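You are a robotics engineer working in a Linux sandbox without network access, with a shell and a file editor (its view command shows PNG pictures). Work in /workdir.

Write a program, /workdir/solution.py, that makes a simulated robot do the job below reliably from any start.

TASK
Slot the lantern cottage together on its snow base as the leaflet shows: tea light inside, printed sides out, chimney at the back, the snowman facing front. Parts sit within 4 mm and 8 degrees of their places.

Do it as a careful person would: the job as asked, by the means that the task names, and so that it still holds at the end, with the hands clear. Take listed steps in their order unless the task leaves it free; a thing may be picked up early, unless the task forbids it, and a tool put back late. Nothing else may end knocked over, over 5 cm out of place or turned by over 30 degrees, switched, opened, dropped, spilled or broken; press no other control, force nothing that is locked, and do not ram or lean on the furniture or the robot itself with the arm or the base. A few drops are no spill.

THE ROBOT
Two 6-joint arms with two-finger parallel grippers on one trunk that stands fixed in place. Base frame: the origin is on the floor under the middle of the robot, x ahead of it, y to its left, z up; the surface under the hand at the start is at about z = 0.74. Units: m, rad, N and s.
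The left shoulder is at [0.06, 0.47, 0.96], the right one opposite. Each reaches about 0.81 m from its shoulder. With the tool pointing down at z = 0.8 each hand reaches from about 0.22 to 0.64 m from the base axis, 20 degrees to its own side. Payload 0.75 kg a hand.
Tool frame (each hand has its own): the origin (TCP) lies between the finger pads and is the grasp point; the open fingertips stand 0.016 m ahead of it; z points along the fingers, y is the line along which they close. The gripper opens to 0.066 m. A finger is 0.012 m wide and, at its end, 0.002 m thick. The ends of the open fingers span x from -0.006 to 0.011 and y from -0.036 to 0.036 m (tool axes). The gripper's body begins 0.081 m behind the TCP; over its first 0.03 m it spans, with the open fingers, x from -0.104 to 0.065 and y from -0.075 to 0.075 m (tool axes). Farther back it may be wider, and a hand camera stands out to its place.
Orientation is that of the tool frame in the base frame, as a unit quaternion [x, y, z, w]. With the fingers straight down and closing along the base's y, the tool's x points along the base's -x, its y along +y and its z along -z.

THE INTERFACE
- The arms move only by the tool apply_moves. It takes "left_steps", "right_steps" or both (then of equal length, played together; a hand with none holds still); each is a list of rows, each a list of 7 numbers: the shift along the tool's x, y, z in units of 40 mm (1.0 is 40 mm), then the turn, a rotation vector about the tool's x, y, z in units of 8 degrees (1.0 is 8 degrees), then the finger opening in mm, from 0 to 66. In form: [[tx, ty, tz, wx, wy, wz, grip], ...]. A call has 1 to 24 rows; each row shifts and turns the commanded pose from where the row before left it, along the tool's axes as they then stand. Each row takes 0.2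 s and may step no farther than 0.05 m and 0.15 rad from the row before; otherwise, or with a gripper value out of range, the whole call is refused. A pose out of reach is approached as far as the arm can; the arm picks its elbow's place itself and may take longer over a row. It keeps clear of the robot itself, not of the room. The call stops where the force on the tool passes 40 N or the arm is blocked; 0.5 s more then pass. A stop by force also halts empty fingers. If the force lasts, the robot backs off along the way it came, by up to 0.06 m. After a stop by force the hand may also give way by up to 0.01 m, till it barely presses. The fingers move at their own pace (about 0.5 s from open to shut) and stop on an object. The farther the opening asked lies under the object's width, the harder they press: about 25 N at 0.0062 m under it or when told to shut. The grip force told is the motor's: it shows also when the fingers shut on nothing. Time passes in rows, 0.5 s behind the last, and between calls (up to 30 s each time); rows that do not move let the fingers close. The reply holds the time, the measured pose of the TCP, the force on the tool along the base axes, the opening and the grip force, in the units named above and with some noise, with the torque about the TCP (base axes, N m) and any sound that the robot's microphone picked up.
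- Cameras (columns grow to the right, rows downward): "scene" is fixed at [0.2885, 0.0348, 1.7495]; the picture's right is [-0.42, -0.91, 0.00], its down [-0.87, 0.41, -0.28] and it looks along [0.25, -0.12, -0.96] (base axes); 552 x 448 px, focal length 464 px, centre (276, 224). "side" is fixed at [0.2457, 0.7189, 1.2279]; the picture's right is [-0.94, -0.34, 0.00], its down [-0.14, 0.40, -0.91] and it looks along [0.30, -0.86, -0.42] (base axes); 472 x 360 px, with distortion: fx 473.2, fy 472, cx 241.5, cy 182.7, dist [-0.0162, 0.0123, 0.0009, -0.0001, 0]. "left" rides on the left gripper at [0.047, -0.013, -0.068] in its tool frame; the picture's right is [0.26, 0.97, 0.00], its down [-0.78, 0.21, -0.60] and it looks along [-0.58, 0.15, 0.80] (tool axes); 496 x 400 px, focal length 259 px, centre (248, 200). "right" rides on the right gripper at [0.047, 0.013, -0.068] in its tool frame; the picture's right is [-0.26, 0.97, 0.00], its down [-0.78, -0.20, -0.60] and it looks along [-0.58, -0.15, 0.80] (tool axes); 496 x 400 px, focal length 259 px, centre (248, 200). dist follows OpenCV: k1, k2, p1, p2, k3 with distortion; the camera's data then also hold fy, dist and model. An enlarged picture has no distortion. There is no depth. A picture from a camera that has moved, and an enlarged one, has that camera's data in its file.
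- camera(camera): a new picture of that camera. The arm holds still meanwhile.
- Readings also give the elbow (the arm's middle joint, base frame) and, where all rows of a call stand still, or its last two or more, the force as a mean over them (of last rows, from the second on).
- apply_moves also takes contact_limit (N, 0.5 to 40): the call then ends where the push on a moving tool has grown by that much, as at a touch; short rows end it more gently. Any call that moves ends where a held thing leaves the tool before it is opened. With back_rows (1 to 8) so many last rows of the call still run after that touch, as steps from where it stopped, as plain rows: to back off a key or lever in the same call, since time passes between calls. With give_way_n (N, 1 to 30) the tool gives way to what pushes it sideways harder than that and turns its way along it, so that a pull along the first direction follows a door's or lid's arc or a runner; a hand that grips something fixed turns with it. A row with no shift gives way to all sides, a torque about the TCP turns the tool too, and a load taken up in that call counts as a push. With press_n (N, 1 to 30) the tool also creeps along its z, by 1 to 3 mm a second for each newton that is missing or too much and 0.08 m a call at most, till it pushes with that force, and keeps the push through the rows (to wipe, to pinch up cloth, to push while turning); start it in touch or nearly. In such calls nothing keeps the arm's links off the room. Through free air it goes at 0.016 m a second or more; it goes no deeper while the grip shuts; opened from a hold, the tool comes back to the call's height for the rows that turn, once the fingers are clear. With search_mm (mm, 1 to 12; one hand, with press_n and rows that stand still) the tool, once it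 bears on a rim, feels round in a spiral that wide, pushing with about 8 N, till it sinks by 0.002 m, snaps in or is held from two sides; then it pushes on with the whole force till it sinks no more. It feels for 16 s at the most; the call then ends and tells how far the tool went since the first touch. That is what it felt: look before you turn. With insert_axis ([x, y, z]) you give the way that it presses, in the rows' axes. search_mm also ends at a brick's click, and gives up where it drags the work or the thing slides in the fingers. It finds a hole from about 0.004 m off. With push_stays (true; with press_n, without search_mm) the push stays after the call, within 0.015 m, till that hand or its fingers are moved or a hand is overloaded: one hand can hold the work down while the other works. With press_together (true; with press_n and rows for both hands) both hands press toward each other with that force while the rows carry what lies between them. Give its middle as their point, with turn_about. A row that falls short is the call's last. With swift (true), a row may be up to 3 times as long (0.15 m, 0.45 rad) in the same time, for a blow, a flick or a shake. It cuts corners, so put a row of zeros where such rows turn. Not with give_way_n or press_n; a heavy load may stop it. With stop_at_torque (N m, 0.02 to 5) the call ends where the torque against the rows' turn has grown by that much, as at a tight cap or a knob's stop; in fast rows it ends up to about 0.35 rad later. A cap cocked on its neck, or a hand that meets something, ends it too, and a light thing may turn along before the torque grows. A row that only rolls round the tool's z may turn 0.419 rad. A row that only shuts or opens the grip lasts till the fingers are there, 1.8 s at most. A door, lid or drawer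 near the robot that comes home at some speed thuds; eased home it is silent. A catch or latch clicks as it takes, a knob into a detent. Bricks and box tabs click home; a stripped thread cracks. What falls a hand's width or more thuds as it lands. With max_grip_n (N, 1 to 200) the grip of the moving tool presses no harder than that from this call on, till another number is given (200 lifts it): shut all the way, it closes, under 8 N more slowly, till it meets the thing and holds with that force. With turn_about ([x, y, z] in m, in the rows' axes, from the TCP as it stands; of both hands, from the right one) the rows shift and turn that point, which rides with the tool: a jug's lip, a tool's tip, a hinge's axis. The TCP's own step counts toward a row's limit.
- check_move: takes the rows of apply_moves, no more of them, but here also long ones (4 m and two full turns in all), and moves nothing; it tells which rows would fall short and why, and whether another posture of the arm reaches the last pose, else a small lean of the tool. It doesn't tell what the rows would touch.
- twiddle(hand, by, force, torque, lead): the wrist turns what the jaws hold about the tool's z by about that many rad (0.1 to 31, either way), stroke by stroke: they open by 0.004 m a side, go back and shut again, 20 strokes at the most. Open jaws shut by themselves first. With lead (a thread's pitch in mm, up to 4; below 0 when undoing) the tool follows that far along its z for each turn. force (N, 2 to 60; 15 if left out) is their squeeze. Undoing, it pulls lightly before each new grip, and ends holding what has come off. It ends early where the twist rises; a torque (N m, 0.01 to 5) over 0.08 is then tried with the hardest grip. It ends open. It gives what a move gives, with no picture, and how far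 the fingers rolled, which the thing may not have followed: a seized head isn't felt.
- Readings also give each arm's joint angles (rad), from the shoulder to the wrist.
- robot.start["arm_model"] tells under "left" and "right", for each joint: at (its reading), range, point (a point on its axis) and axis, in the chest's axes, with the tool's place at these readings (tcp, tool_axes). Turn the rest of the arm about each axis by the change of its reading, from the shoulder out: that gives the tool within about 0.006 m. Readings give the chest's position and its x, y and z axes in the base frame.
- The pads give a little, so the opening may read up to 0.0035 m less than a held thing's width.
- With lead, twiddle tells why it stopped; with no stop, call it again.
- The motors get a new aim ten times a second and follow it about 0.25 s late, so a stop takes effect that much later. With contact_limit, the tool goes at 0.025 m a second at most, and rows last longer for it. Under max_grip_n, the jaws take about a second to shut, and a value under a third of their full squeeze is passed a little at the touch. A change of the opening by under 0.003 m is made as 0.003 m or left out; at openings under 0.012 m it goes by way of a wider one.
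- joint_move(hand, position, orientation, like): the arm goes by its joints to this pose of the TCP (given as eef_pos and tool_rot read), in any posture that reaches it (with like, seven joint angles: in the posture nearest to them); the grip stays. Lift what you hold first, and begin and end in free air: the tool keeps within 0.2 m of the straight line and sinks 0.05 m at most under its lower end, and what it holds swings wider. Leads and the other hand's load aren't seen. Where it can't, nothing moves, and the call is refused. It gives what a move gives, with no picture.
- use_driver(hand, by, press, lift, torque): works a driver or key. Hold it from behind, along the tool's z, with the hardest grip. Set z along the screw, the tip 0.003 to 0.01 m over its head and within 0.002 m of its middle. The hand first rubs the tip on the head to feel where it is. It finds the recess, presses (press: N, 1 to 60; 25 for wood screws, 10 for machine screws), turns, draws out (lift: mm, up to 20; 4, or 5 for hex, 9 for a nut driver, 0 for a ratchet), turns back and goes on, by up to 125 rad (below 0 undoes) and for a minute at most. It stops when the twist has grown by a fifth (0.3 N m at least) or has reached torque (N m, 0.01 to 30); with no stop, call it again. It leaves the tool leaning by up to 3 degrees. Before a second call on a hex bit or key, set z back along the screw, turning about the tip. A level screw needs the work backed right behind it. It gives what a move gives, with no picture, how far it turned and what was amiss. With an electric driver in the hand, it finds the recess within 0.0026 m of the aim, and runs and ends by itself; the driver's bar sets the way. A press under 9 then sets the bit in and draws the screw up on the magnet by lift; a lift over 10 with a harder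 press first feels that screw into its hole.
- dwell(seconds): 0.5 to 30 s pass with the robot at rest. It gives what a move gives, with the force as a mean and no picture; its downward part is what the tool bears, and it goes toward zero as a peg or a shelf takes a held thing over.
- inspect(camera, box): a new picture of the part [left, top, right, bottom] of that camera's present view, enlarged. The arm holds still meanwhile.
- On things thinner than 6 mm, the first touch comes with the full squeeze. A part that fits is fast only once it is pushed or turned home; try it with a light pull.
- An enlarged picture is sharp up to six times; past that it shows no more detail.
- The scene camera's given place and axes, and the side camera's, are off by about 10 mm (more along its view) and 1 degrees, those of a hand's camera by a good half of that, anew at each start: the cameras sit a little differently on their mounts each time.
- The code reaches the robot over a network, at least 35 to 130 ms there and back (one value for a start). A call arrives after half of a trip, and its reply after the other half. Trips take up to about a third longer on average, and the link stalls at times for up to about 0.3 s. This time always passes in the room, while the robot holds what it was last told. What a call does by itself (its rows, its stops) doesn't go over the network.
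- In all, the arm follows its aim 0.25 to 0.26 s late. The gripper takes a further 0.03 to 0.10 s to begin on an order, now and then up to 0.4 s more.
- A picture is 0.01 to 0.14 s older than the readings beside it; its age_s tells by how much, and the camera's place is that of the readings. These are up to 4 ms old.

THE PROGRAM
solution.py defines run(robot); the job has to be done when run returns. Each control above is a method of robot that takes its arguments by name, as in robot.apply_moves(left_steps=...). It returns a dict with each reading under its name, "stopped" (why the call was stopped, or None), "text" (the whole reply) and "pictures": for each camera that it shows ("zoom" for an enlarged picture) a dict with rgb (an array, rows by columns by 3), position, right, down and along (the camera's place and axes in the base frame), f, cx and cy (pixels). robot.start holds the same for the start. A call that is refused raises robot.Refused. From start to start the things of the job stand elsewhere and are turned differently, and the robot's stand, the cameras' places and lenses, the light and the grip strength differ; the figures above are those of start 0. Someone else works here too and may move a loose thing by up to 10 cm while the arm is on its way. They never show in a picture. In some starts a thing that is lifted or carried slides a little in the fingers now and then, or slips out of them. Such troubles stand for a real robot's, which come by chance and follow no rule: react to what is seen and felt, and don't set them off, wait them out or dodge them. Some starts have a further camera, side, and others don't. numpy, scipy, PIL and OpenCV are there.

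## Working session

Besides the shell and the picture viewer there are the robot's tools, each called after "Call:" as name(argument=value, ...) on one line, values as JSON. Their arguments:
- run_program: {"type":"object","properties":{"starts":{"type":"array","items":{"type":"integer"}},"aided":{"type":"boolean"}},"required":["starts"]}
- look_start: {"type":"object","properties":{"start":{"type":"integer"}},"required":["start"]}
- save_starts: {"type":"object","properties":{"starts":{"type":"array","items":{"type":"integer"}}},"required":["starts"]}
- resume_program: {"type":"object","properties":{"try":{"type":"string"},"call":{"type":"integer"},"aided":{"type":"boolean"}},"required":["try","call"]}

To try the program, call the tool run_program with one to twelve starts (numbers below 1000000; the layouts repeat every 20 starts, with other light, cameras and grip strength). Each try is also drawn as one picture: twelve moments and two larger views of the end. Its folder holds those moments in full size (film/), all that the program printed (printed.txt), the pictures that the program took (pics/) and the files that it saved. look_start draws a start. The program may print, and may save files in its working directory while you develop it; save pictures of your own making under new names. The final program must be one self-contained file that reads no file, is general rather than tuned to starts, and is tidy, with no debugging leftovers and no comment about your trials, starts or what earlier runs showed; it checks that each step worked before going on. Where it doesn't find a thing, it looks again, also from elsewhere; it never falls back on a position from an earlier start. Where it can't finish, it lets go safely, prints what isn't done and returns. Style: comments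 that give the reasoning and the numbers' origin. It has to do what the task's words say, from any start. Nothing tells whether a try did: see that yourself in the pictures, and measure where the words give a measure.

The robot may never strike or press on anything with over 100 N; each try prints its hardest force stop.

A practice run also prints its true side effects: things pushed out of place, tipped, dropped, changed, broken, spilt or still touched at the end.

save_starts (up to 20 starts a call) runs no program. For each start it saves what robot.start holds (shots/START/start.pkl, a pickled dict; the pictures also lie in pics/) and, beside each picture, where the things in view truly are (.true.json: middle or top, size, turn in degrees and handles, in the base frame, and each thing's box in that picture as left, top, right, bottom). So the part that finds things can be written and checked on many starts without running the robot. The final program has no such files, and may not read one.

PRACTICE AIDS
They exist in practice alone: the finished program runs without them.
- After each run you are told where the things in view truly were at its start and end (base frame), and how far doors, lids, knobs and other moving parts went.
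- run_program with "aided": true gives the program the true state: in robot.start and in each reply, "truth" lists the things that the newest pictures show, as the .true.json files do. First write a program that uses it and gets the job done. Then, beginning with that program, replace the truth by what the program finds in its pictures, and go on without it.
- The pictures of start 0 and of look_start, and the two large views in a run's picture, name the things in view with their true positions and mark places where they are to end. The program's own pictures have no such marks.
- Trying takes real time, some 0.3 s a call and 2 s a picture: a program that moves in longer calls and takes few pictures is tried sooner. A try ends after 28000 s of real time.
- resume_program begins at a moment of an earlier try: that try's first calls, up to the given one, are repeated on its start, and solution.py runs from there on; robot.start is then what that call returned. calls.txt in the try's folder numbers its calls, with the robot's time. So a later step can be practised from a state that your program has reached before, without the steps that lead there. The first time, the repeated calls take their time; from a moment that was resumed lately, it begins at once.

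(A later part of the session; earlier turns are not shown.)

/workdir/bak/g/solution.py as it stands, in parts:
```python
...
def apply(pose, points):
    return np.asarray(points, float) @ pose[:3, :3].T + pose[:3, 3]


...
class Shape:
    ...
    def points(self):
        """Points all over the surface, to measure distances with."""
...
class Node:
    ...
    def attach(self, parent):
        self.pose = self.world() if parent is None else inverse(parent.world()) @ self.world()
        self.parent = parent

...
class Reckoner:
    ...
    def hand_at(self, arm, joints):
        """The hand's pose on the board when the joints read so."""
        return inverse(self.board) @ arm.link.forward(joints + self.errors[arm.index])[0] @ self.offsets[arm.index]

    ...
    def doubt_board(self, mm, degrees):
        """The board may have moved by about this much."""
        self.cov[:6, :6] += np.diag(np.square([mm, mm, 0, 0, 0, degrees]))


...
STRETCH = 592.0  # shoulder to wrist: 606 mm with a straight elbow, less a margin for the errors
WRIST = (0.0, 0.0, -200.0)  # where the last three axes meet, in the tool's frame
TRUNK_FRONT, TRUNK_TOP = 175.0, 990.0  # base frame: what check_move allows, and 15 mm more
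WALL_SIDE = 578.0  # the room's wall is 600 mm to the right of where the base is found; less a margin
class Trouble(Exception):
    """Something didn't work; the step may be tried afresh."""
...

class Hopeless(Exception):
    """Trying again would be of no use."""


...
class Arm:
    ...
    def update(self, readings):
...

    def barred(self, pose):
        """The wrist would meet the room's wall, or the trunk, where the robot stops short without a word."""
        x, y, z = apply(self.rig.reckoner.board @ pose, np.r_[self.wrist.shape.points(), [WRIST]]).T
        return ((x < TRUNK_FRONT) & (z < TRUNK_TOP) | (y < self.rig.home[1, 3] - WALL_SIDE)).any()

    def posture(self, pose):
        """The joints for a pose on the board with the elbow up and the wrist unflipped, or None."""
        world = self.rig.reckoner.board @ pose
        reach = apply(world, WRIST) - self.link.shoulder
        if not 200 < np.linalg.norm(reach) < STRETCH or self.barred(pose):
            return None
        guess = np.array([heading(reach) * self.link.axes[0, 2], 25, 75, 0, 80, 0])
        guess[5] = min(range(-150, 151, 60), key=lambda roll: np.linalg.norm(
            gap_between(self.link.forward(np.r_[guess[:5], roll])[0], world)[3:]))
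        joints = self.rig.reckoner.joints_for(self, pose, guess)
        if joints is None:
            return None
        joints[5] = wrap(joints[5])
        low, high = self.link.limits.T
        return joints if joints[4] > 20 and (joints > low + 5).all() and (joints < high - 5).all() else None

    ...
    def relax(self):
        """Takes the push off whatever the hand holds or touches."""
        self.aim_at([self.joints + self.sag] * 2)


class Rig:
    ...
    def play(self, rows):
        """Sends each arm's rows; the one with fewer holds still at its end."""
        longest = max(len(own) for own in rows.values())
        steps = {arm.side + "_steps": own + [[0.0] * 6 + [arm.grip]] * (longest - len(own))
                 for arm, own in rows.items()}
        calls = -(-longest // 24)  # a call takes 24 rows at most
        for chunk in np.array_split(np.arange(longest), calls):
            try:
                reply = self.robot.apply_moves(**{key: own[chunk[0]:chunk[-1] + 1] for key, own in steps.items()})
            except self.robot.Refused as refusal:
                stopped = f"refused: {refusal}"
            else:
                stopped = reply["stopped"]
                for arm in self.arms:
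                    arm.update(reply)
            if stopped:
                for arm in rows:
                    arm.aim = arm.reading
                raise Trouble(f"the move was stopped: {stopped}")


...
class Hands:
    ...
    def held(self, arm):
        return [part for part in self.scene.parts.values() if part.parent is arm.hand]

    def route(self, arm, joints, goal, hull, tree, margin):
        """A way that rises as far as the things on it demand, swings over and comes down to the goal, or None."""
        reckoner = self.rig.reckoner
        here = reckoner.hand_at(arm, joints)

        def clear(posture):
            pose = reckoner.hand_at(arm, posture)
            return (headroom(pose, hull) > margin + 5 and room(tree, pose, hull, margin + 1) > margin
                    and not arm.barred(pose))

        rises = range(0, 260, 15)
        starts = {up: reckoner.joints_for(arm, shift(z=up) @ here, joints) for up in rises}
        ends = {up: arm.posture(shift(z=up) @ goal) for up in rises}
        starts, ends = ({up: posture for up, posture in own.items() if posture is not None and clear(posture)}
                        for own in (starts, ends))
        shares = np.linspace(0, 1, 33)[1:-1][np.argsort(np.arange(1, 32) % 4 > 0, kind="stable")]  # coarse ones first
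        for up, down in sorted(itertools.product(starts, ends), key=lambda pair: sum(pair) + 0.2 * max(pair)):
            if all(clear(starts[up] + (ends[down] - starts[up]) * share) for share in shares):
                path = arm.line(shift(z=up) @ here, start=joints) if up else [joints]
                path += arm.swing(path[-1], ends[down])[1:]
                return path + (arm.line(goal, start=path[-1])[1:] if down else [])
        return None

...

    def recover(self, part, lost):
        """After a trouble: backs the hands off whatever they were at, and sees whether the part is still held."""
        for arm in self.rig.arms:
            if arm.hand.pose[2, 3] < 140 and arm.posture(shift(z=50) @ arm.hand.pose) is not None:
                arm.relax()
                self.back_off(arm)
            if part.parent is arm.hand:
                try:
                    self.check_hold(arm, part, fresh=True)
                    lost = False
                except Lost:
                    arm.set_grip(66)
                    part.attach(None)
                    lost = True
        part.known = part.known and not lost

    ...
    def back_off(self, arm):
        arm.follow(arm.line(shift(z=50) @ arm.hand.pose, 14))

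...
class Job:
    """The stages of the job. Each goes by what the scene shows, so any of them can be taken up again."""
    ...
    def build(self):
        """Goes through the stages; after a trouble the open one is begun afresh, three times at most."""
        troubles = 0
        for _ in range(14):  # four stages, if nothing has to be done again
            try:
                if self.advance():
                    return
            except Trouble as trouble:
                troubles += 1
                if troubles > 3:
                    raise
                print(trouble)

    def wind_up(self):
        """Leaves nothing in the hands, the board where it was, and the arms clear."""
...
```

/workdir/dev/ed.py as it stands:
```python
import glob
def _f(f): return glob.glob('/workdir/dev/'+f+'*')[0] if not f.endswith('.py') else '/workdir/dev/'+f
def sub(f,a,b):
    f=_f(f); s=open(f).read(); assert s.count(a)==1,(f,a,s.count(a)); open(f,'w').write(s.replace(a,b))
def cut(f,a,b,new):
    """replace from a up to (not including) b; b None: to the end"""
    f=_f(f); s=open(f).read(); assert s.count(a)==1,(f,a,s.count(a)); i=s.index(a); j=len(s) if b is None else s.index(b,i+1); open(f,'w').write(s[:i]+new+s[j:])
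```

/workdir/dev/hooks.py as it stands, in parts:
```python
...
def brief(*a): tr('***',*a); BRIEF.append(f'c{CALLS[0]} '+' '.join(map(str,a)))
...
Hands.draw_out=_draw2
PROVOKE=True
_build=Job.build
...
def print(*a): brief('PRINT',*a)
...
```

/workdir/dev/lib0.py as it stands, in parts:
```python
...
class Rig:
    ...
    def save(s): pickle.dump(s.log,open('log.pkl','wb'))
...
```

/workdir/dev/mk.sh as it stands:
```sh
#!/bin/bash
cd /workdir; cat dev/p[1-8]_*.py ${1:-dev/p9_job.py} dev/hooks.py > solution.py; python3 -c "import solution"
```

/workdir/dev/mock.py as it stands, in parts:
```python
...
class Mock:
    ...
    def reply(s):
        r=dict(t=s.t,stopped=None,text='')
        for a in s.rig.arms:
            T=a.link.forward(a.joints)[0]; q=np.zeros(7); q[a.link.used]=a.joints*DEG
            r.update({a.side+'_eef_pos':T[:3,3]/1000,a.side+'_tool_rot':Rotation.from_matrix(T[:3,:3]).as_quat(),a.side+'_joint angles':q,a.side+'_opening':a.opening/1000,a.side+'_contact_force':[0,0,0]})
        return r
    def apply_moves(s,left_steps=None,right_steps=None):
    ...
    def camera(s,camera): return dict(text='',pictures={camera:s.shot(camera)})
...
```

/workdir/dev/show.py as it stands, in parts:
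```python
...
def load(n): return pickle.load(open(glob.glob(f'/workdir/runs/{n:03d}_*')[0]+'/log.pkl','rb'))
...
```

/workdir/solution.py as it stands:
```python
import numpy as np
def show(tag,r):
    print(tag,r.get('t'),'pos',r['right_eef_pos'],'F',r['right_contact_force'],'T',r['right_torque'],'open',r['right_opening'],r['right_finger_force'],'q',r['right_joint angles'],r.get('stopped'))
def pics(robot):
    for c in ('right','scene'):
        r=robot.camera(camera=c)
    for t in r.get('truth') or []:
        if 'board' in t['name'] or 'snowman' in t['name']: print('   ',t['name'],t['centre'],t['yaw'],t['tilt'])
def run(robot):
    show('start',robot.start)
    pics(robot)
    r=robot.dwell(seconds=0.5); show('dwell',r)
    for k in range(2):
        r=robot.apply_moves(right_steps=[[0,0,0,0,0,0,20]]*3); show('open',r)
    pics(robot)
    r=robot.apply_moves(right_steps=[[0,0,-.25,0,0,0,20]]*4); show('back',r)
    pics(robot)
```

```bash
cd /workdir; python3 - <<'E'
exec(open('/workdir/dev/ed.py').read())
sub('p6','''class Hopeless(Exception):''','''class Stopped(Trouble):
    """The robot has cut a move short."""


class Hopeless(Exception):''')
cut('p6','    def barred(self, pose):','    def posture(self, pose):','''    def trespass(self, pose):
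        """How far the wrist would be inside the margin of the room's wall, or of the trunk, which halts it."""
        x, y, z = apply(self.rig.reckoner.board @ pose, np.r_[self.wrist.shape.points(), [WRIST]]).T
        return max(np.minimum(TRUNK_FRONT - x, TRUNK_TOP - z).max(), self.rig.home[1, 3] - WALL_SIDE - y.min())

''')
sub('p6','< STRETCH or self.barred(pose):','< STRETCH or self.trespass(pose) > 0:')
sub('p6','''            except self.robot.Refused as refusal:
                stopped = f"refused: {refusal}"
            else:
                stopped = reply["stopped"]
                for arm in self.arms:
                    arm.update(reply)
            if stopped:
                for arm in rows:
                    arm.aim = arm.reading
                raise Trouble(f"the move was stopped: {stopped}")''','''            except self.robot.Refused as refusal:
                stopped = f"refused: {refusal}"
            else:
                stopped = reply["stopped"]
                for arm in self.arms:
                    arm.update(reply)
            if stopped:
                for arm in rows:
                    arm.aim = arm.reading
                self.reckoner.doubt_board(8, 2)  # such a force is enough to shift it
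                raise Stopped(f"the move was stopped: {stopped}")''')
sub('p8','''        here = reckoner.hand_at(arm, joints)

''','''        here = reckoner.hand_at(arm, joints)
        leeway = max(arm.trespass(here) + 2, 0)  # a hand that was pushed into a margin has to get out again

''')
sub('p8','and not arm.barred(pose))','and arm.trespass(pose) < leeway)')
cut('p8','    def recover(self, part, lost):','            if part.parent is arm.hand:\n                try:','''    def free(self, arm):
        """After a trouble: takes a hand up and off whatever it is at.

        Fingers that have only just shut open again; a held part is given up only if the hand stays
        jammed with it. A stop by force halts the fingers too, so it can take several goes.
        """
        opening = np.clip(arm.opening + 14, arm.grip, 66)
        for go in range(7):
            for part in self.held(arm) if go > 1 else ():
                part.attach(None)
                part.known = False
            arm.grip = arm.grip if self.held(arm) else float(opening)
            try:
                arm.relax()
                if arm.hand.pose[2, 3] < 140:  # any higher, it is over the finished cottage
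                    self.back_off(arm)
                return
            except Trouble as trouble:
                print(trouble)
                if not isinstance(trouble, Stopped):
                    return

    def recover(self, part, lost):
        """Frees the hands after a trouble with a part, and sees whether that is still held."""
        for arm in self.rig.arms:
            self.free(arm)
''')
sub('p9','''                troubles += 1
                if troubles > 3:
                    raise
                print(trouble)
''','''                for arm in self.rig.arms:
                    self.hands.free(arm)
                troubles += 1
                if troubles > 3:
                    raise
                print(trouble)
''')
sub('hooks.py','PROVOKE=True','PROVOKE=False')
E
cat > dev/resume_hook.py <<'E'

# ===== resume harness =====
def _run(robot):
    import copy
    e=pickle.load(open('/workdir/runs/039_start1023/log.pkl','rb'))[98]; now=robot.start
    robot.start=pickle.load(open('/workdir/shots/1023/start.pkl','rb'))
    job=Job(robot); sc=job.scene; rig=job.rig; st=e['after']; job.surveyed=True; rig.home=e['home']
    rig.reckoner.__dict__.update(copy.deepcopy(st['reck'])); sc.base.pose=st['base'].copy()
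    for a in rig.arms:
        d=st['arms'][a.side]; a.camera.pose=d['mount'].copy(); a.aim=d['aim']; a.sag=d['sag']; a.grip=d['grip']; a.update(now)
    for n,(pose,par,known,placed,spread) in st['parts'].items():
        p=sc.parts[n]; p.pose=pose.copy(); p.known=known; p.placed=placed; p.spread=spread
    rig.right.aim=rig.right.reading; rig.right.grip=0.0; rig.reckoner.doubt_board(8,2)
    brief('trespass',rig.right.trespass(rig.right.hand.pose))
    job.hands.recover(job.parts['snowman'],False)
    brief('trespass',rig.right.trespass(rig.right.hand.pose))
    try: job.build()
    except Exception as error: print('giving up',error)
    job.wind_up()
    print([n for n,p in job.parts.items() if not p.placed])
E
bash dev/mk.sh; cat dev/resume_hook.py >> solution.py; python3 -c "import solution"
```

```text
(no output)
```

Call:
resume_program(try="039_start1023", call=339, aided=true)

```text
start 1023: the program ran to its end; ended at 989 s after 184 calls; force stops 20, the hardest at 40 N; side effects: none; picture: runs/044_start1023/film.png
truly, at the start (base frame, m): back gable middle [0.6, 0.245, 0.807], turned -90.0 degrees; door gable middle [0.6, 0.14, 0.807], turned -90.0 degrees; side wall middle [0.52, 0.245, 0.788], turned -90.0 degrees; side wall middle [0.52, 0.15, 0.788], turned -90.0 degrees; tall fir foot middle [0.6, -0.225, 0.786], turned -90.0 degrees; tall fir top middle [0.6, -0.32, 0.801], turned -90.0 degrees; short fir foot middle [0.52, -0.225, 0.78], turned -90.0 degrees; short fir top middle [0.52, -0.32, 0.791], turned -90.0 degrees; picket fence middle [0.43, -0.23, 0.774], turned -90.0 degrees; snowman middle [0.43, -0.32, 0.783], turned -90.0 degrees; battery tea light middle [0.413, 0.14, 0.767], turned -139.0 degrees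; snowy roof middle [0.349, 0.234, 0.778], turned 99.0 degrees; chimney middle [0.395, -0.11, 0.768], turned -90.0 degrees; snow base middle [0.52, -0.04, 0.759], turned -90.0 degrees; blue project board middle [0.5, -0.04, 0.751], turned -90.0 degrees
truly, at the end (base frame, m): back gable middle [0.469, -0.241, 0.809], turned 80.0 degrees; door gable middle [0.408, -0.231, 0.809], turned -100.0 degrees; side wall middle [0.445, -0.197, 0.79], turned 170.0 degrees; side wall middle [0.432, -0.274, 0.791], turned -10.0 degrees; tall fir foot middle [0.453, -0.15, 0.788], turned -100.0 degrees; tall fir top middle [0.453, -0.15, 0.812], turned -10.0 degrees; short fir foot middle [0.414, -0.321, 0.782], turned -100.0 degrees; short fir top middle [0.414, -0.321, 0.802], turned -10.0 degrees; picket fence middle [0.293, -0.404, 0.774], turned -100.0 degrees; snowman middle [0.28, -0.497, 0.785], turned -100.0 degrees; snowy roof middle [0.439, -0.236, 0.849], turned -100.0 degrees; chimney middle [0.462, -0.24, 0.885], turned 170.0 degrees; snow base middle [0.414, -0.232, 0.759], turned -100.0 degrees; blue project board middle [0.394, -0.229, 0.751], turned -100.0 degrees; folded red t-shirt middle [0.495, 0.655, 0.771], turned -89.0 degrees; folded red t-shirt middle [0.505, 0.659, 0.75], turned -91.0 degrees
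en where it should be; c182 PRINT While winding up: the board isn't seen where it should be; c182 slide TROUBLE a hand isn't free to slide the board; c182 PRINT While winding up: a hand isn't free to slide the board; c184 STOPPED stopped in row 15 (right hand): the held thing left the tool; the commanded pose is now the measured one; c184 SOUND ['heard: thud']; c184 travel TROUBLE the move was stopped: stopped in row 15 (right hand): the held thing left the tool; the commanded pose is now the measured one; c184 PRINT While winding up: the move was stopped: stopped in row 15 (right hand): the held thing left the tool; the commanded pose is now the measured one; c184 PRINT ['snowman', 'fence']
{'apply_moves': 715, 'camera': 205} placed 11 real 1011 cpu 94 sim 988 calls 184 pics 55
```

```bash
cd /workdir; sed 's/stopped in row/r/; s/(right hand): the force on the tool passed its limit at 40 N (the readings are from after the stop); the commanded pose is now the measured one/F40/' runs/044_start1023/trace.txt | grep -v "PRINT the move\|TROUBLE the move\|PRINT snowman: the move" | cut -c1-200 | head -150
```

```text
*** trespass -19.85038016378394
recover c0 t0 snowman lost=False
*** STOPPED r 1 F40
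*** STOPPED r 1 F40
*** STOPPED r 1 F40
*** STOPPED r 1 F40
*** STOPPED r 1 F40
*** STOPPED r 1 F40
*** STOPPED r 1 F40
*** STOPPED r 1 F40
*** STOPPED r 1 F40
*** STOPPED r 2 F40
*** trespass 21.59135562004019
grasp c12 t671 snowman lean 15
  travel c13 r to [ -90.1 -296.    98.4] err [ 2.   0.   3.6 -0.1  0.1 -0.1] t674
  #0 c14 r z1.0 ok 0.97/149 dh [15.6  4.8  4.3  1.4 -0.  -5.6] | snowman 0.78/14 [ 0.1 -0.1 -0.   0.   4.4 -0. ]
*** STOPPED r 1 F40
recover c16 t678 snowman lost=False
*** STOPPED r 1 F40
*** STOPPED r 1 F40
*** STOPPED r 1 F40
grasp c22 t684 snowman lean 16
  travel c24 r to [ -83.5 -296.1   98.2] err [-0.5  0.2 -2.1  0.1  0.6 -0.2] t692
  #1 c25 r z1.0 ok 0.93/325 dh [-3.9  1.6  1.2  0.1  0.2 -0.2] | snowman 0.41/13 [-0.1  0.  -0.  -0.  -1.2 -0. ]
*** grasp TROUBLE the snowman isn't where it was
*** PRINT snowman: the snowman isn't where it was
recover c25 t692 snowman lost=True
find c28 t698 snowman
  travel c29 r to [-127.6 -280.2  273.2] err [ 3.1 -4.   2.  -0.2 -0.8 -0.6] t702
  #2 c30 r z1.0 ok 0.91/272 dh [-0.7  0.   0.5  0.1  0.   0.1]
  #3 c30 search snowman True [ -89.  -280.1   33.2] [0.06, -0.0, 1.0] 0
grasp c30 t702 snowman lean 3
  travel c31 r to [ -85.1 -280.1  100.3] err [1.4 5.8 0.6 0.4 0.1 0.6] t708
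  #4 c32 r z1.0 ok 0.97/335 dh [ 0.1  0.3 -0.1  0.1  0.  -0.1] | snowman 0.23/8 [-0.   0.   0.  -0.   0.4 -0. ]
*** grasp TROUBLE the snowman isn't where it was
*** PRINT snowman: the snowman isn't where it was
recover c32 t708 snowman lost=True
find c35 t713 snowman
  travel c37 r to [-142.5 -187.4  204.5] err [ 8.3  0.3  3.9  0.6 -1.  -0.2] t720
  #5 c38 r z1.0 ok 0.96/238 dh [-0.8 -0.2  0.3  0.1  0.   0. ]
  #6 c38 search snowman True [ -89.2 -279.9   33.2] [0.03, 0.0, 1.0] 0
grasp c38 t720 snowman lean 15
  travel c40 r to [ -87.4 -295.6   98.4] err [-9.3  9.6 -2.5  0.3  1.7  0.6] t729
  #7 c41 r z1.0 ok 0.95/345 dh [-0.4 -0.2  0.1  0.  -0.1  0. ] | snowman 0.36/16 [-0.1  0.2 -0.  -0.   2.  -0.1]
*** grasp TROUBLE the snowman isn't where it was
*** PRINT snowman: the snowman isn't where it was
recover c41 t729 snowman lost=True
find c44 t734 snowman
  travel c46 r to [-142.6 -187.3  204.6] err [10.   1.6  4.3  0.9 -0.7 -0.2] t742
  #8 c47 r z1.0 ok 0.95/236 dh [-0.4 -0.  -0.1 -0.   0.   0. ]
  #9 c47 search snowman True [ -89.2 -279.9   33.3] [0.03, 0.0, 1.0] 0
grasp c47 t742 snowman lean 2
  travel c49 r to [ -87.4 -279.9  100.5] err [-6.4  7.7 -0.1  0.2  1.   0.3] t750
  #10 c50 r z1.0 ok 0.97/331 dh [0.3 0.1 0.3 0.  0.  0.1] | snowman 0.46/12 [ 0.1 -0.3 -0.   0.1 -0.5 -0. ]
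  settle c53 True [ 2.9 -0.4 -0.4] [-0.4  0.4  0.8]
*** STOPPED r 1 F40
recover c54 t757 snowman lost=False
*** STOPPED r 1 F40
*** PRINT the snowman doesn't get to its place
grasp c61 t766 snowman lean 1
  travel c62 r to [ -88.1 -280.2  100.5] err [2.6 2.2 1.1 0.7 0.1 0.4] t769
  #11 c63 r z1.0 ok 0.96/366 dh [ -3.5 -15.5  -0.2  -0.    0.   -2.5] | snowman 0.34/10 [ 0.1 -0.1 -0.1  0.  -0.5 -0.1]
*** grasp TROUBLE the snowman isn't where it was
*** PRINT snowman: the snowman isn't where it was
recover c63 t769 snowman lost=True
find c66 t774 snowman
  travel c67 r to [-128.5 -280.2  273.2] err [ 3.2 -4.5  0.5 -0.6 -0.7 -1.6] t779
  #12 c68 r z1.0 ok 0.91/257 dh [-0.3 -0.3 -0.5  0.1  0.   0.1]
  #13 c68 search snowman True [ -89.3 -280.    33.3] [0.02, -0.0, 1.0] 0
grasp c68 t779 snowman lean 15
  travel c69 r to [ -87.8 -295.8   98.4] err [-8.   5.6 -1.6  0.2  1.   0.8] t786
  #14 c70 r z1.0 ok 0.95/339 dh [ 0.1 -0.2 -0.   0.  -0.  -0. ] | snowman 0.49/17 [ 0.3 -0.1 -0.1  0.   0.1  0. ]
  settle c73 True [ 4.9 -2.   0.2] [-0.2  1.2 -1.1]
*** STOPPED r 1 F40
recover c74 t793 snowman lost=False
*** STOPPED r 1 F40
*** STOPPED r 1 F40
grasp c79 t800 snowman lean 15
  travel c80 r to [ -87.3 -295.9   98.3] err [0.9 2.  1.4 0.3 0.1 0.4] t802
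  #15 c81 r z1.0 ok 0.94/359 dh [-1.9 -4.1  0.6 -0.3  0.  -1. ] | snowman 0.37/14 [ 0.   0.   0.  -0.   2.6  0. ]
*** grasp TROUBLE the snowman isn't where it was
*** PRINT snowman: the snowman isn't where it was
recover c81 t802 snowman lost=True
find c84 t808 snowman
*** travel TROUBLE the right hand didn't get there
*** PRINT snowman: the right hand didn't get there
recover c86 t815 snowman lost=False
find c88 t817 snowman
*** travel TROUBLE the right hand didn't get there
*** PRINT snowman: the right hand didn't get there
recover c89 t819 snowman lost=False
find c91 t821 snowman
  travel c92 r to [-128.2 -280.1  273.2] err [ 6.9 -5.5  4.6 -0.1 -1.4 -1.5] t825
  #16 c93 r z1.0 ok 0.91/280 dh [-0.4  0.1  0.2  0.   0.1  0.1]
  #17 c93 search snowman True [ -88.3 -280.2   33.2] [0.08, -0.0, 1.0] 0
grasp c93 t825 snowman lean 5
  travel c94 r to [ -82.8 -280.2  100.2] err [-1.5  9.1  2.2  1.1  0.2  1. ] t831
  #18 c95 r z1.0 ok 0.96/329 dh [ 0.1  0.3 -0.2  0.   0.   0. ] | snowman 0.36/13 [ 0.  -0.  -0.   0.  -0.3 -0. ]
*** grasp TROUBLE the snowman isn't where it was
*** PRINT snowman: the snowman isn't where it was
recover c95 t831 snowman lost=True
find c98 t836 snowman
*** travel TROUBLE the right hand didn't get there
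*** PRINT snowman: the right hand didn't get there
recover c100 t843 snowman lost=False
find c102 t845 snowman
*** travel TROUBLE the right hand didn't get there
*** PRINT snowman: the right hand didn't get there
recover c103 t847 snowman lost=False
find c105 t848 snowman
  travel c106 r to [-127.5 -280.2  273.2] err [ 2.8 -9.6 -0.1 -0.9 -0.2 -1.8] t853
  #19 c107 r z1.0 ok 0.93/265 dh [-0.2  0.2 -0.2 -0.   0.  -0. ]
  #20 c107 search snowman True [ -88.3 -280.2   33.2] [0.08, -0.0, 1.0] 0
grasp c107 t853 snowman lean 16
  travel c108 r to [ -83.  -296.    98.1] err [-8.9 13.4 -0.4  0.5  1.4  1.4] t859
  #21 c109 r z1.0 ok 0.96/335 dh [ 0.   0.1  0.1  0.  -0.  -0. ] | snowman 0.45/18 [ 0.1  0.   0.  -0.  -0.2  0. ]
*** grasp TROUBLE the snowman isn't where it was
*** PRINT snowman: the snowman isn't where it was
recover c109 t859 snowman lost=True
*** PRINT the snowman doesn't get to its place
find c114 t866 snowman
*** travel TROUBLE the right hand didn't get there
*** PRINT snowman: the right hand didn't get there
recover c116 t873 snowman lost=False
find c118 t876 snowman
*** travel TROUBLE the right hand didn't get there
*** PRINT snowman: the right hand didn't get there
recover c119 t877 snowman lost=False
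find c121 t879 snowman
  travel c122 r to [-127.6 -280.2  273.2] err [ 8.9 -8.   6.7 -0.2 -1.5 -1.6] t883
  #22 c123 r z1.0 ok 0.92/281 dh [-0.3 -0.1  0.   0.1  0.   0. ]
  #23 c123 search snowman True [ -88.7 -280.1   33.3] [0.05, -0.0, 1.0] 0
grasp c123 t883 snowman lean 3
  travel c124 r to [ -85.6 -280.2  100.4] err [-4.7 10.9  1.4  1.   0.8  1.7] t890
  #24 c125 r z1.0 ok 0.98/328 dh [ 0.   0.1  0.1  0.1 -0.  -0. ] | snowman 0.54/20 [ 0.  -0.1 -0.   0.   1.5  0. ]
  settle c128 True [ 3.5 -0.4 -0.4] [ 0.1 -0.3  0.3]
  set_grip c129 r 0 -> 2.7
  draw c130 [-2.5  0.5 26.5 -0.   0.4 -1.2] [  3.    3.7 -17.4]
  #25 c131 r z1.0 FAIL 0.01/1 dh [0. 0. 0. 0. 0. 0.]
*** regfail 25
  #26 c132 r z1.0 FAIL 0.00/0 dh [0. 0. 0. 0. 0. 0.]
*** regfail 26
  #27 c133 r z1.0 FAIL 0.00/0 dh [0. 0. 0. 0. 0. 0.]
*** regfail 27
*** PRINT snowman: the board isn't seen where it should be
recover c133 t899 snowman lost=False
  #28 c137 r z1.0 FAIL 0.00/0 dh [0. 0. 0. 0. 0. 0.]
*** regfail 28
  #29 c138 r z1.0 FAIL 0.00/0 dh [0. 0. 0. 0. 0. 0.]
*** regfail 29
```

View /workdir/runs/044_start1023/film.png

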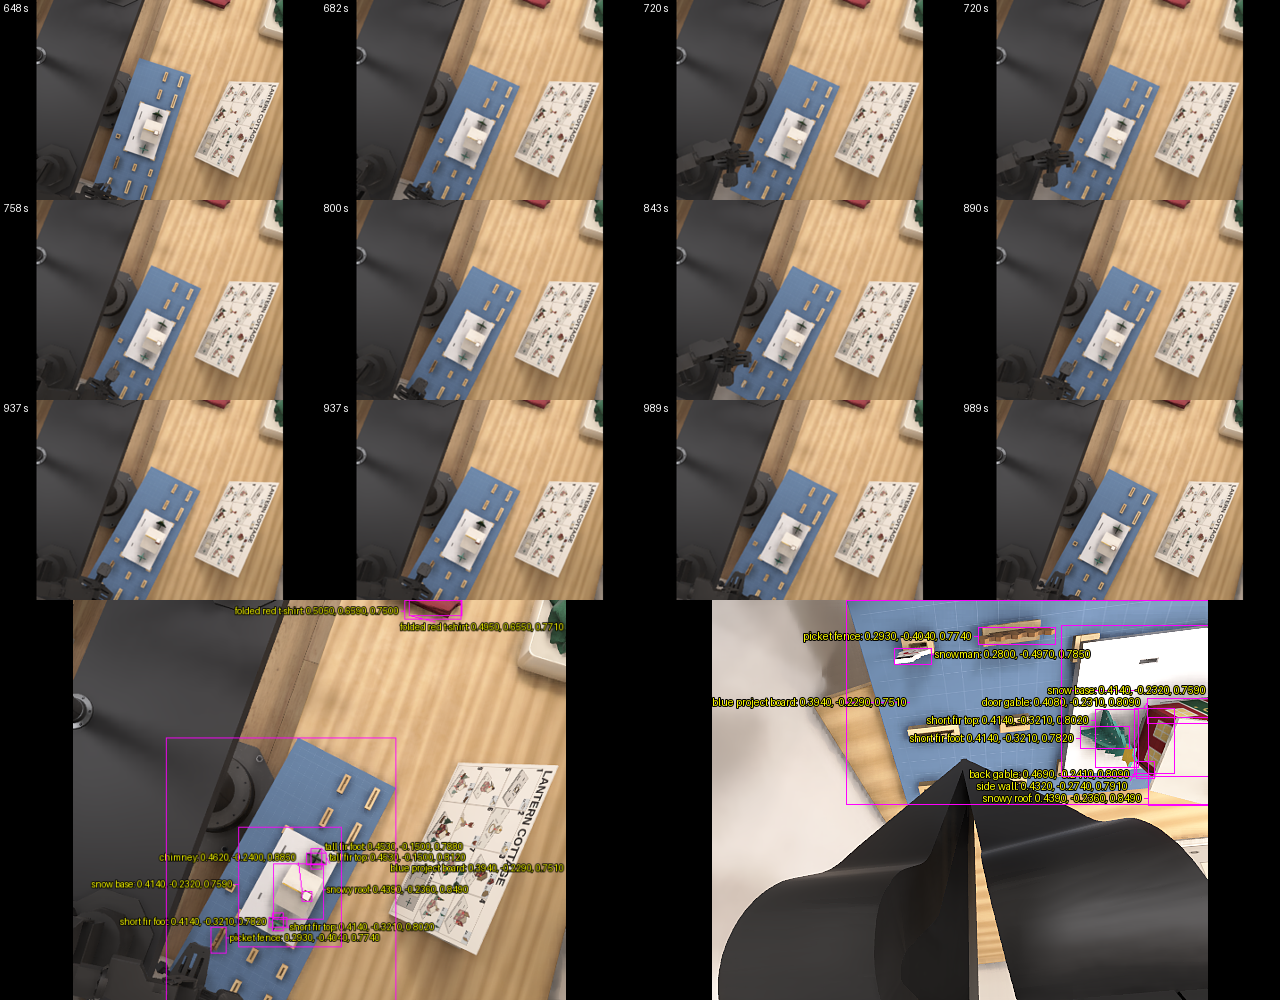

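```bash
cd /workdir; cat > solution.py <<'E'
import numpy as np
def show(tag,r):
    print(tag,r.get('t'),r['right_eef_pos'],'F',r['right_contact_force'],'T',r['right_torque'],'open',r['right_opening'],r['right_finger_force'],'q',r['right_joint angles'],(r.get('stopped') or '')[:18])
    return r.get('stopped')
def run(robot):
    show('start',robot.start)
    for k in range(6):
        e=0 if k<3 else 1e-15
        if show('shut %g'%e,robot.apply_moves(right_steps=[[e,e,e,e,e,e,0]]*2)): break
        if show('open',robot.apply_moves(right_steps=[[0,0,0,0,0,0,25]]*2)): break
    for c in ('right','scene','side'): robot.camera(camera=c)
E
```

```text
(no output)
```

Call:
resume_program(try="039_start1023", call=338, aided=true)

```text
start 1023: the program ran to its end; ended at 657 s after 4 calls; force stops 1, the hardest at 40 N; side effects: lc snowman is still touched; lc side does not stay where it was left; picture: runs/045_start1023/film.png
truly, at the start (base frame, m): back gable middle [0.6, 0.245, 0.807], turned -90.0 degrees; door gable middle [0.6, 0.14, 0.807], turned -90.0 degrees; side wall middle [0.52, 0.245, 0.788], turned -90.0 degrees; side wall middle [0.52, 0.15, 0.788], turned -90.0 degrees; tall fir foot middle [0.6, -0.225, 0.786], turned -90.0 degrees; tall fir top middle [0.6, -0.32, 0.801], turned -90.0 degrees; short fir foot middle [0.52, -0.225, 0.78], turned -90.0 degrees; short fir top middle [0.52, -0.32, 0.791], turned -90.0 degrees; picket fence middle [0.43, -0.23, 0.774], turned -90.0 degrees; snowman middle [0.43, -0.32, 0.783], turned -90.0 degrees; battery tea light middle [0.413, 0.14, 0.767], turned -139.0 degrees; snowy roof middle [0.349, 0.234, 0.778], turned 99.0 degrees; chimney middle [0.395, -0.11, 0.768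], turned -90.0 degrees; snow base middle [0.52, -0.04, 0.759], turned -90.0 degrees; blue project board middle [0.5, -0.04, 0.751], turned -90.0 degrees
truly, at the end (base frame, m): door gable middle [0.408, -0.182, 0.809], turned -93.0 degrees; side wall middle [0.442, -0.143, 0.791], turned 177.0 degrees; tall fir foot middle [0.444, -0.095, 0.788], turned -93.0 degrees; tall fir top middle [0.444, -0.095, 0.813], turned -8.0 degrees; short fir foot middle [0.426, -0.271, 0.782], turned -93.0 degrees; short fir top middle [0.426, -0.271, 0.803], turned -3.0 degrees; picket fence middle [0.317, -0.368, 0.774], turned -93.0 degrees; snowman middle [0.316, -0.458, 0.783], turned -88.0 degrees; snowy roof middle [0.441, -0.183, 0.849], turned -93.0 degrees; chimney middle [0.465, -0.184, 0.885], turned 177.0 degrees; blue project board middle [0.396, -0.181, 0.752], turned -93.0 degrees; snow base middle [0.415, -0.182, 0.759], turned -93.0 degrees; folded red t-shirt middle [0.495, 0.655, 0.771], turned -89.0 degrees; folded red t-shirt middle [0.505, 0.659, 0.75], turned -91.0 degrees
start 650.9 [0.3107, -0.4575, 0.802] F [0.8, -0.2, 3.8] T [0.06, 0.22, 0.11] open 0.0247 0.0 q [-0.138, 0.127, 0.0, 2.452, 0.398, 0.653, 1.037] 
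shut 0 652.2 [0.3111, -0.4588, 0.8048] F [-19.8, -9.3, 41.1] T [-0.92, 4.79, 2.57] open 0.0023 23.0 q [-0.176, 0.122, 0.0, 2.457, 0.461, 0.667, 0.956] stopped in row 1 (
```

```bash
cd /workdir; ls runs/045_start1023/pics runs/041_start1023/pics; python3 - <<'E'
from PIL import Image
import glob
a=sorted(glob.glob('/workdir/runs/045_start1023/pics/*.png'))[-3:]; b=[f for f in sorted(glob.glob('/workdir/runs/041_start1023/pics/*right.png'))][-3:]
print(a,b)
W=Image.new('RGB',(1600,900))
for i,f in enumerate(a): W.paste(Image.open(f),(i*530,0))
for i,f in enumerate(b): W.paste(Image.open(f),(i*530,450))
W.save('/tmp/a.png')
E
```

```text
runs/041_start1023/pics:
382_right.json
382_right.png
383_scene.json
383_scene.png
385_right.json
385_right.png
386_scene.json
386_scene.png
390_right.json
390_right.png
391_scene.json
391_scene.png

runs/045_start1023/pics:
383_right.json
383_right.png
384_scene.json
384_scene.png
385_side.json
385_side.png
['/workdir/runs/045_start1023/pics/383_right.png', '/workdir/runs/045_start1023/pics/384_scene.png', '/workdir/runs/045_start1023/pics/385_side.png'] ['/workdir/runs/041_start1023/pics/382_right.png', '/workdir/runs/041_start1023/pics/385_right.png', '/workdir/runs/041_start1023/pics/390_right.png']
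```

View /tmp/a.png

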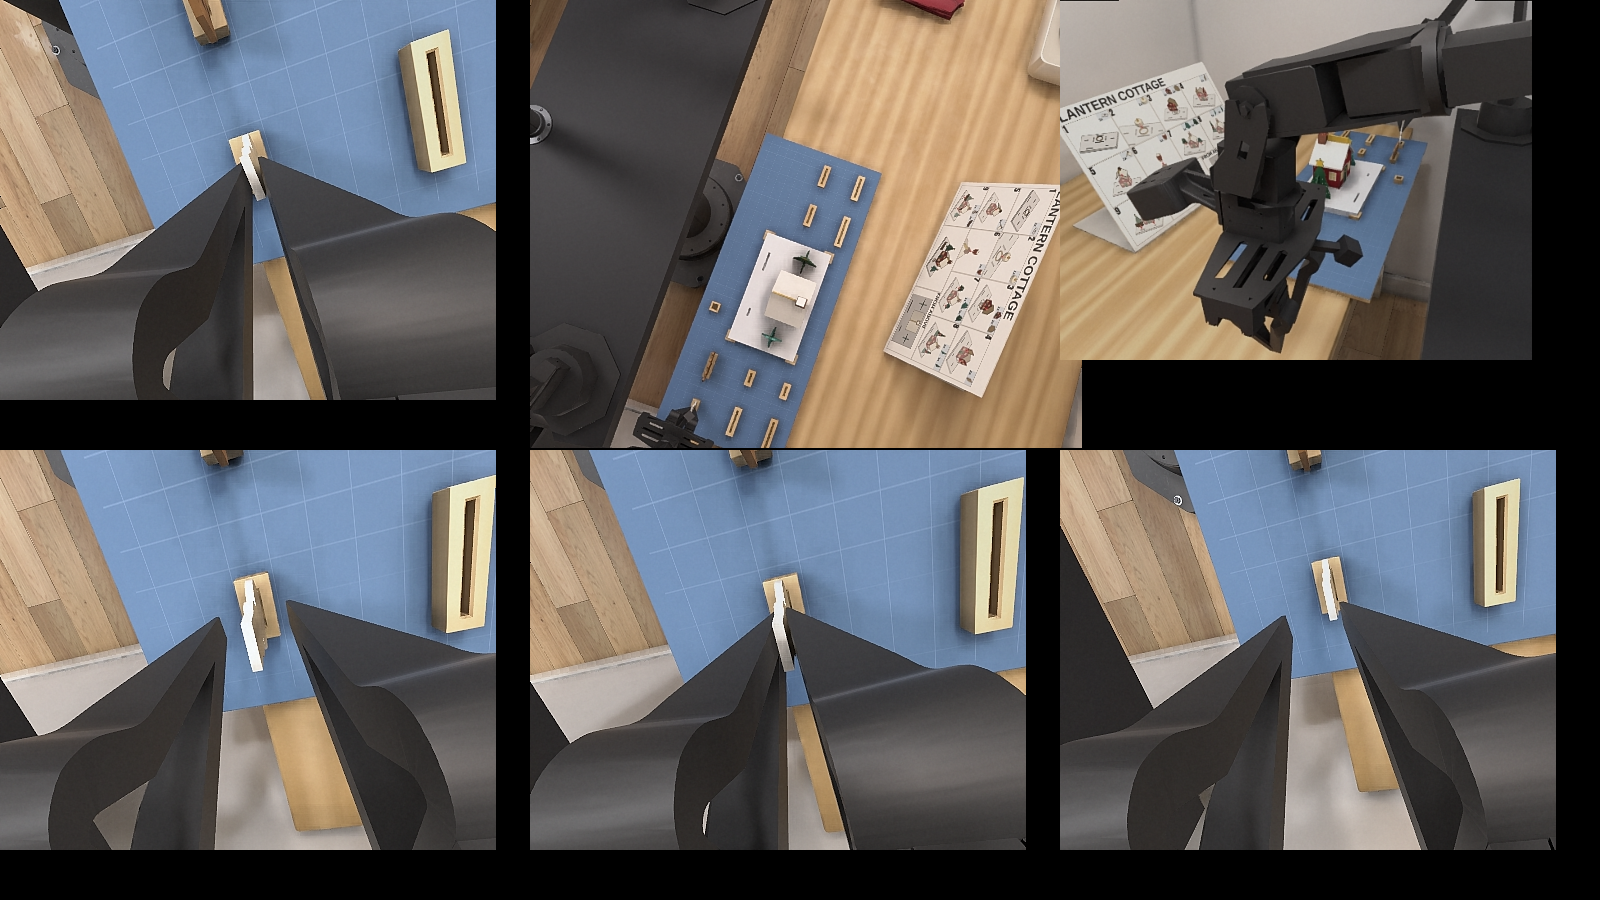

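```bash
cd /workdir; cat > solution.py <<'E'
import numpy as np
def show(tag,r):
    print(tag,r.get('t'),'F',r['right_contact_force'],'T',r['right_torque'],'open',r['right_opening'],r['right_finger_force'],'q',r['right_joint angles'][0::2],(r.get('stopped') or '')[:18])
    return r.get('stopped')
def run(robot):
    for n in (12,12,12,12,12,12,18,18,18,18,18,18,200,200,200,200,200,200,200,200):
        if show('shut %g'%n,robot.apply_moves(right_steps=[[0,0,0,0,0,0,0]]*2,max_grip_n=n)): break
        r=robot.apply_moves(right_steps=[[0,0,0,0,0,0,25]]*2)
        if r['stopped']: show('open',r); break
E
```

```text
(no output)
```

Call:
resume_program(try="039_start1023", call=338, aided=true)

```text
start 1023: the program ran to its end; ended at 711 s after 40 calls; force stops 0; side effects: none; picture: runs/046_start1023/film.png
truly, at the start (base frame, m): back gable middle [0.6, 0.245, 0.807], turned -90.0 degrees; door gable middle [0.6, 0.14, 0.807], turned -90.0 degrees; side wall middle [0.52, 0.245, 0.788], turned -90.0 degrees; side wall middle [0.52, 0.15, 0.788], turned -90.0 degrees; tall fir foot middle [0.6, -0.225, 0.786], turned -90.0 degrees; tall fir top middle [0.6, -0.32, 0.801], turned -90.0 degrees; short fir foot middle [0.52, -0.225, 0.78], turned -90.0 degrees; short fir top middle [0.52, -0.32, 0.791], turned -90.0 degrees; picket fence middle [0.43, -0.23, 0.774], turned -90.0 degrees; snowman middle [0.43, -0.32, 0.783], turned -90.0 degrees; battery tea light middle [0.413, 0.14, 0.767], turned -139.0 degrees; snowy roof middle [0.349, 0.234, 0.778], turned 99.0 degrees; chimney middle [0.395, -0.11, 0.768], turned -90.0 degrees; snow base middle [0.52, -0.04, 0.759], turned -90.0 degrees; blue project board middle [0.5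, -0.04, 0.751], turned -90.0 degrees
truly, at the end (base frame, m): back gable middle [0.462, -0.173, 0.809], turned 90.0 degrees; door gable middle [0.399, -0.173, 0.809], turned -90.0 degrees; side wall middle [0.431, -0.133, 0.79], turned 180.0 degrees; tall fir foot middle [0.431, -0.085, 0.788], turned -90.0 degrees; tall fir top middle [0.43, -0.085, 0.813], turned 0.0 degrees; short fir foot middle [0.419, -0.261, 0.782], turned -90.0 degrees; short fir top middle [0.419, -0.261, 0.802], turned 0.0 degrees; picket fence middle [0.314, -0.362, 0.774], turned -90.0 degrees; snowman middle [0.313, -0.452, 0.783], turned -90.0 degrees; snowy roof middle [0.43, -0.173, 0.849], turned -90.0 degrees; chimney middle [0.454, -0.173, 0.885], turned -180.0 degrees; blue project board middle [0.385, -0.172, 0.751], turned -90.0 degrees; snow base middle [0.405, -0.173, 0.759], turned -90.0 degrees; folded red t-shirt middle [0.495, 0.655, 0.771], turned -89.0 degrees; folded red t-shirt middle [0.505, 0.659, 0.75], turned -91.0 degrees
shut 12 653.4 F [-1.4, 0.8, 2.9] T [-0.03, -0.17, -0.08] open 0.0027 13.6 q [-0.138, 0.0, 0.407, 1.035] 
shut 12 656.8 F [-1.8, 1.2, 2.6] T [-0.06, -0.25, -0.13] open 0.0027 13.5 q [-0.138, 0.0, 0.412, 1.025] 
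shut 12 660.2 F [-1.1, 0.5, 0.4] T [-0.04, -0.14, -0.09] open 0.0027 13.6 q [-0.138, 0.0, 0.41, 1.026] 
shut 12 663.6 F [1.3, 0.5, 4.0] T [0.25, 0.04, -0.05] open 0.0027 13.5 q [-0.136, 0.0, 0.408, 1.035] 
shut 12 667.2 F [1.7, -1.2, 0.7] T [-0.04, 0.09, 0.05] open 0.0023 13.1 q [-0.138, 0.0, 0.408, 1.025] 
shut 12 670.9 F [0.4, -1.6, 1.9] T [0.01, 0.04, 0.08] open 0.0023 13.3 q [-0.14, 0.0, 0.412, 1.026] 
shut 18 674.4 F [0.0, -0.3, 0.2] T [-0.08, -0.14, 0.04] open 0.0027 15.6 q [-0.136, 0.0, 0.414, 1.021] 
shut 18 677.6 F [0.6, -0.3, 2.3] T [0.09, 0.16, 0.13] open 0.0027 15.5 q [-0.14, 0.0, 0.414, 1.018] 
shut 18 680.9 F [-0.1, 0.2, 0.3] T [-0.11, -0.29, -0.1] open 0.0023 15.5 q [-0.14, 0.0, 0.412, 1.028] 
shut 18 684.3 F [1.9, 0.0, 0.4] T [0.16, 0.16, 0.0] open 0.0023 15.7 q [-0.138, 0.0, 0.412, 1.028] 
shut 18 687.6 F [0.7, 0.2, 0.3] T [-0.05, -0.01, 0.08] open 0.0027 15.8 q [-0.136, 0.0, 0.407, 1.033] 
shut 18 690.9 F [0.8, -0.7, 0.3] T [-0.02, -0.02, 0.07] open 0.0023 15.9 q [-0.14, 0.0, 0.41, 1.021] 
shut 200 693.2 F [2.4, -0.4, -0.7] T [-0.06, 0.01, 0.0] open 0.0019 25.5 q [-0.14, 0.0, 0.41, 1.021] 
shut 200 695.6 F [1.1, -1.4, -0.3] T [-0.01, 0.05, 0.07] open 0.0019 25.7 q [-0.14, 0.0, 0.41, 1.023] 
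shut 200 697.9 F [2.8, 0.7, -0.2] T [-0.03, -0.01, 0.05] open 0.0023 25.9 q [-0.138, 0.0, 0.412, 1.023] 
shut 200 700.3 F [-1.0, 0.0, 0.5] T [-0.04, -0.04, 0.07] open 0.0023 26.1 q [-0.138, 0.0, 0.41, 1.026] 
shut 200 702.7 F [-1.3, 0.1, -0.2] T [-0.05, -0.25, -0.06] open 0.0023 25.8 q [-0.14, 0.0, 0.41, 1.031] 
shut 200 705.1 F [0.3, -0.2, -0.4] T [0.01, 0.02, 0.05] open 0.0023 25.5 q [-0.138, 0.0, 0.41, 1.028] 
shut 200 707.4 F [4.2, 0.5, 1.9] T [0.11, 0.13, 0.03] open 0.0019 26.4 q [-0.138, 0.0, 0.41, 1.028] 
shut 200 709.8 F [-0.8, 0.9, -0.3] T [-0.05, -0.27, -0.14] open 0.0023 26.0 q [-0.138, 0.0, 0.412, 1.028]
```

```bash
cd /workdir; cat > /tmp/exp.py <<'E'
import numpy as np
def run(robot):
    rng=np.random.default_rng(SEED); out=[]
    for k,n in enumerate(PLAN):
        d=rng.uniform(-1,1,6)*[1.5/40,2/40,1.5/40,1.5/8,0,1.5/8]
        r=robot.apply_moves(right_steps=[[0,0,-.2,0,0,0,25],[0,0,-.2,0,0,0,25],list(d)+[25],[0,0,.2,0,0,0,25],[0,0,.2,0,0,0,25]])
        if r['stopped']: out.append('MOVE'); break
        r=robot.apply_moves(right_steps=[[0,0,0,0,0,0,0]]*2,max_grip_n=n)
        out.append('%d:%.0f/%.1f'%(n,np.linalg.norm(r['right_contact_force']),np.linalg.norm(r['right_torque'])))
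        if r['stopped']: out.append('STOP %s'%(d*[40,40,40,8,8,8]).round(1)); break
        r=robot.apply_moves(right_steps=[[0,0,0,0,0,0,25]]*2+[list(-d)+[25]])
        if r['stopped']: out.append('OPEN'); break
    print(' '.join(out))
E
(echo "SEED=1; PLAN=[15]*14+[200]*14"; cat /tmp/exp.py) > solution.py
```

```text
(no output)
```

Call:
resume_program(try="039_start1023", call=338, aided=true)

```text
start 1023: the program ran to its end; ended at 781 s after 84 calls; force stops 0; side effects: none; picture: runs/047_start1023/film.png
truly, at the start (base frame, m): back gable middle [0.6, 0.245, 0.807], turned -90.0 degrees; door gable middle [0.6, 0.14, 0.807], turned -90.0 degrees; side wall middle [0.52, 0.245, 0.788], turned -90.0 degrees; side wall middle [0.52, 0.15, 0.788], turned -90.0 degrees; tall fir foot middle [0.6, -0.225, 0.786], turned -90.0 degrees; tall fir top middle [0.6, -0.32, 0.801], turned -90.0 degrees; short fir foot middle [0.52, -0.225, 0.78], turned -90.0 degrees; short fir top middle [0.52, -0.32, 0.791], turned -90.0 degrees; picket fence middle [0.43, -0.23, 0.774], turned -90.0 degrees; snowman middle [0.43, -0.32, 0.783], turned -90.0 degrees; battery tea light middle [0.413, 0.14, 0.767], turned -139.0 degrees; snowy roof middle [0.349, 0.234, 0.778], turned 99.0 degrees; chimney middle [0.395, -0.11, 0.768], turned -90.0 degrees; snow base middle [0.52, -0.04, 0.759], turned -90.0 degrees; blue project board middle [0.5, -0.04, 0.751], turned -90.0 degrees
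truly, at the end (base frame, m): back gable middle [0.461, -0.173, 0.809], turned 90.0 degrees; door gable middle [0.398, -0.172, 0.809], turned -90.0 degrees; side wall middle [0.43, -0.133, 0.79], turned 180.0 degrees; tall fir foot middle [0.43, -0.085, 0.788], turned -90.0 degrees; tall fir top middle [0.43, -0.085, 0.813], turned 0.0 degrees; short fir foot middle [0.418, -0.261, 0.782], turned -91.0 degrees; short fir top middle [0.418, -0.261, 0.802], turned -1.0 degrees; picket fence middle [0.312, -0.362, 0.774], turned -91.0 degrees; snowman middle [0.311, -0.451, 0.783], turned -91.0 degrees; snowy roof middle [0.429, -0.173, 0.849], turned -90.0 degrees; chimney middle [0.453, -0.173, 0.885], turned -180.0 degrees; blue project board middle [0.384, -0.172, 0.751], turned -91.0 degrees; snow base middle [0.404, -0.173, 0.759], turned -91.0 degrees; folded red t-shirt middle [0.495, 0.655, 0.771], turned -89.0 degrees; folded red t-shirt middle [0.505, 0.659, 0.75], turned -91.0 degrees
15:2/0.1 15:3/0.1 15:3/0.2 15:4/0.1 15:4/0.3 15:1/0.1 15:8/0.4 15:6/0.2 15:4/0.2 15:1/0.3 15:3/0.2 15:2/0.2 15:3/0.2 15:6/0.2 200:8/0.3 200:8/0.2 200:7/0.2 200:13/0.1 200:9/0.1 200:8/0.1 200:12/0.1 200:12/0.1 200:5/0.2 200:8/0.1 200:5/0.1 200:4/0.2 200:3/0.1 200:14/0.5
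```

```bash
cd /workdir; cat > /tmp/exp.py <<'E'
import numpy as np, time
def run(robot):
    d=np.random.default_rng().uniform(0.0,0.3); time.sleep(d); out=['delay %.3f'%d]
    for n in PLAN:
        r=robot.apply_moves(right_steps=[[0,0,0,0,0,0,0]]*2,**({'max_grip_n':n} if n else {}))
        out.append('%d:%.0f/%.1f %s'%(n,np.linalg.norm(r['right_contact_force']),np.linalg.norm(r['right_torque']),'STOP' if r['stopped'] else ''))
        if r['stopped']:
            for k in range(8):
                r=robot.apply_moves(right_steps=[[0,0,0,0,0,0,25]]*2,max_grip_n=1)
                out.append('open %.1f %.0f t%.1f %s'%(r['right_opening']*1e3,np.linalg.norm(r['right_contact_force']),r['t'],'STOP' if r['stopped'] else ''))
                if not r['stopped']: break
            break
    print(' | '.join(out))
E
(echo "PLAN=[0]"; cat /tmp/exp.py) > solution.py
```

```text
(no output)
```

Call:
resume_program(try="039_start1023", call=338, aided=true)

```text
start 1023: the program ran to its end; ended at 652 s after 1 calls; force stops 0; side effects: lc snowman is still touched; picture: runs/048_start1023/film.png
truly, at the start (base frame, m): back gable middle [0.6, 0.245, 0.807], turned -90.0 degrees; door gable middle [0.6, 0.14, 0.807], turned -90.0 degrees; side wall middle [0.52, 0.245, 0.788], turned -90.0 degrees; side wall middle [0.52, 0.15, 0.788], turned -90.0 degrees; tall fir foot middle [0.6, -0.225, 0.786], turned -90.0 degrees; tall fir top middle [0.6, -0.32, 0.801], turned -90.0 degrees; short fir foot middle [0.52, -0.225, 0.78], turned -90.0 degrees; short fir top middle [0.52, -0.32, 0.791], turned -90.0 degrees; picket fence middle [0.43, -0.23, 0.774], turned -90.0 degrees; snowman middle [0.43, -0.32, 0.783], turned -90.0 degrees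; battery tea light middle [0.413, 0.14, 0.767], turned -139.0 degrees; snowy roof middle [0.349, 0.234, 0.778], turned 99.0 degrees; chimney middle [0.395, -0.11, 0.768], turned -90.0 degrees; snow base middle [0.52, -0.04, 0.759], turned -90.0 degrees; blue project board middle [0.5, -0.04, 0.751], turned -90.0 degrees
truly, at the end (base frame, m): back gable middle [0.462, -0.173, 0.809], turned 90.0 degrees; door gable middle [0.399, -0.172, 0.809], turned -90.0 degrees; side wall middle [0.431, -0.133, 0.79], turned 180.0 degrees; tall fir foot middle [0.431, -0.085, 0.788], turned -90.0 degrees; tall fir top middle [0.43, -0.085, 0.813], turned 0.0 degrees; short fir foot middle [0.419, -0.261, 0.782], turned -90.0 degrees; short fir top middle [0.419, -0.261, 0.802], turned 0.0 degrees; picket fence middle [0.314, -0.362, 0.774], turned -90.0 degrees; snowman middle [0.314, -0.452, 0.783], turned -90.0 degrees; snowy roof middle [0.43, -0.173, 0.849], turned -90.0 degrees; chimney middle [0.454, -0.173, 0.885], turned -179.0 degrees; blue project board middle [0.385, -0.172, 0.751], turned -90.0 degrees; snow base middle [0.406, -0.173, 0.759], turned -90.0 degrees; folded red t-shirt middle [0.495, 0.655, 0.771], turned -89.0 degrees; folded red t-shirt middle [0.505, 0.659, 0.75], turned -91.0 degrees
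delay 0.288 | 0:7/0.2
```

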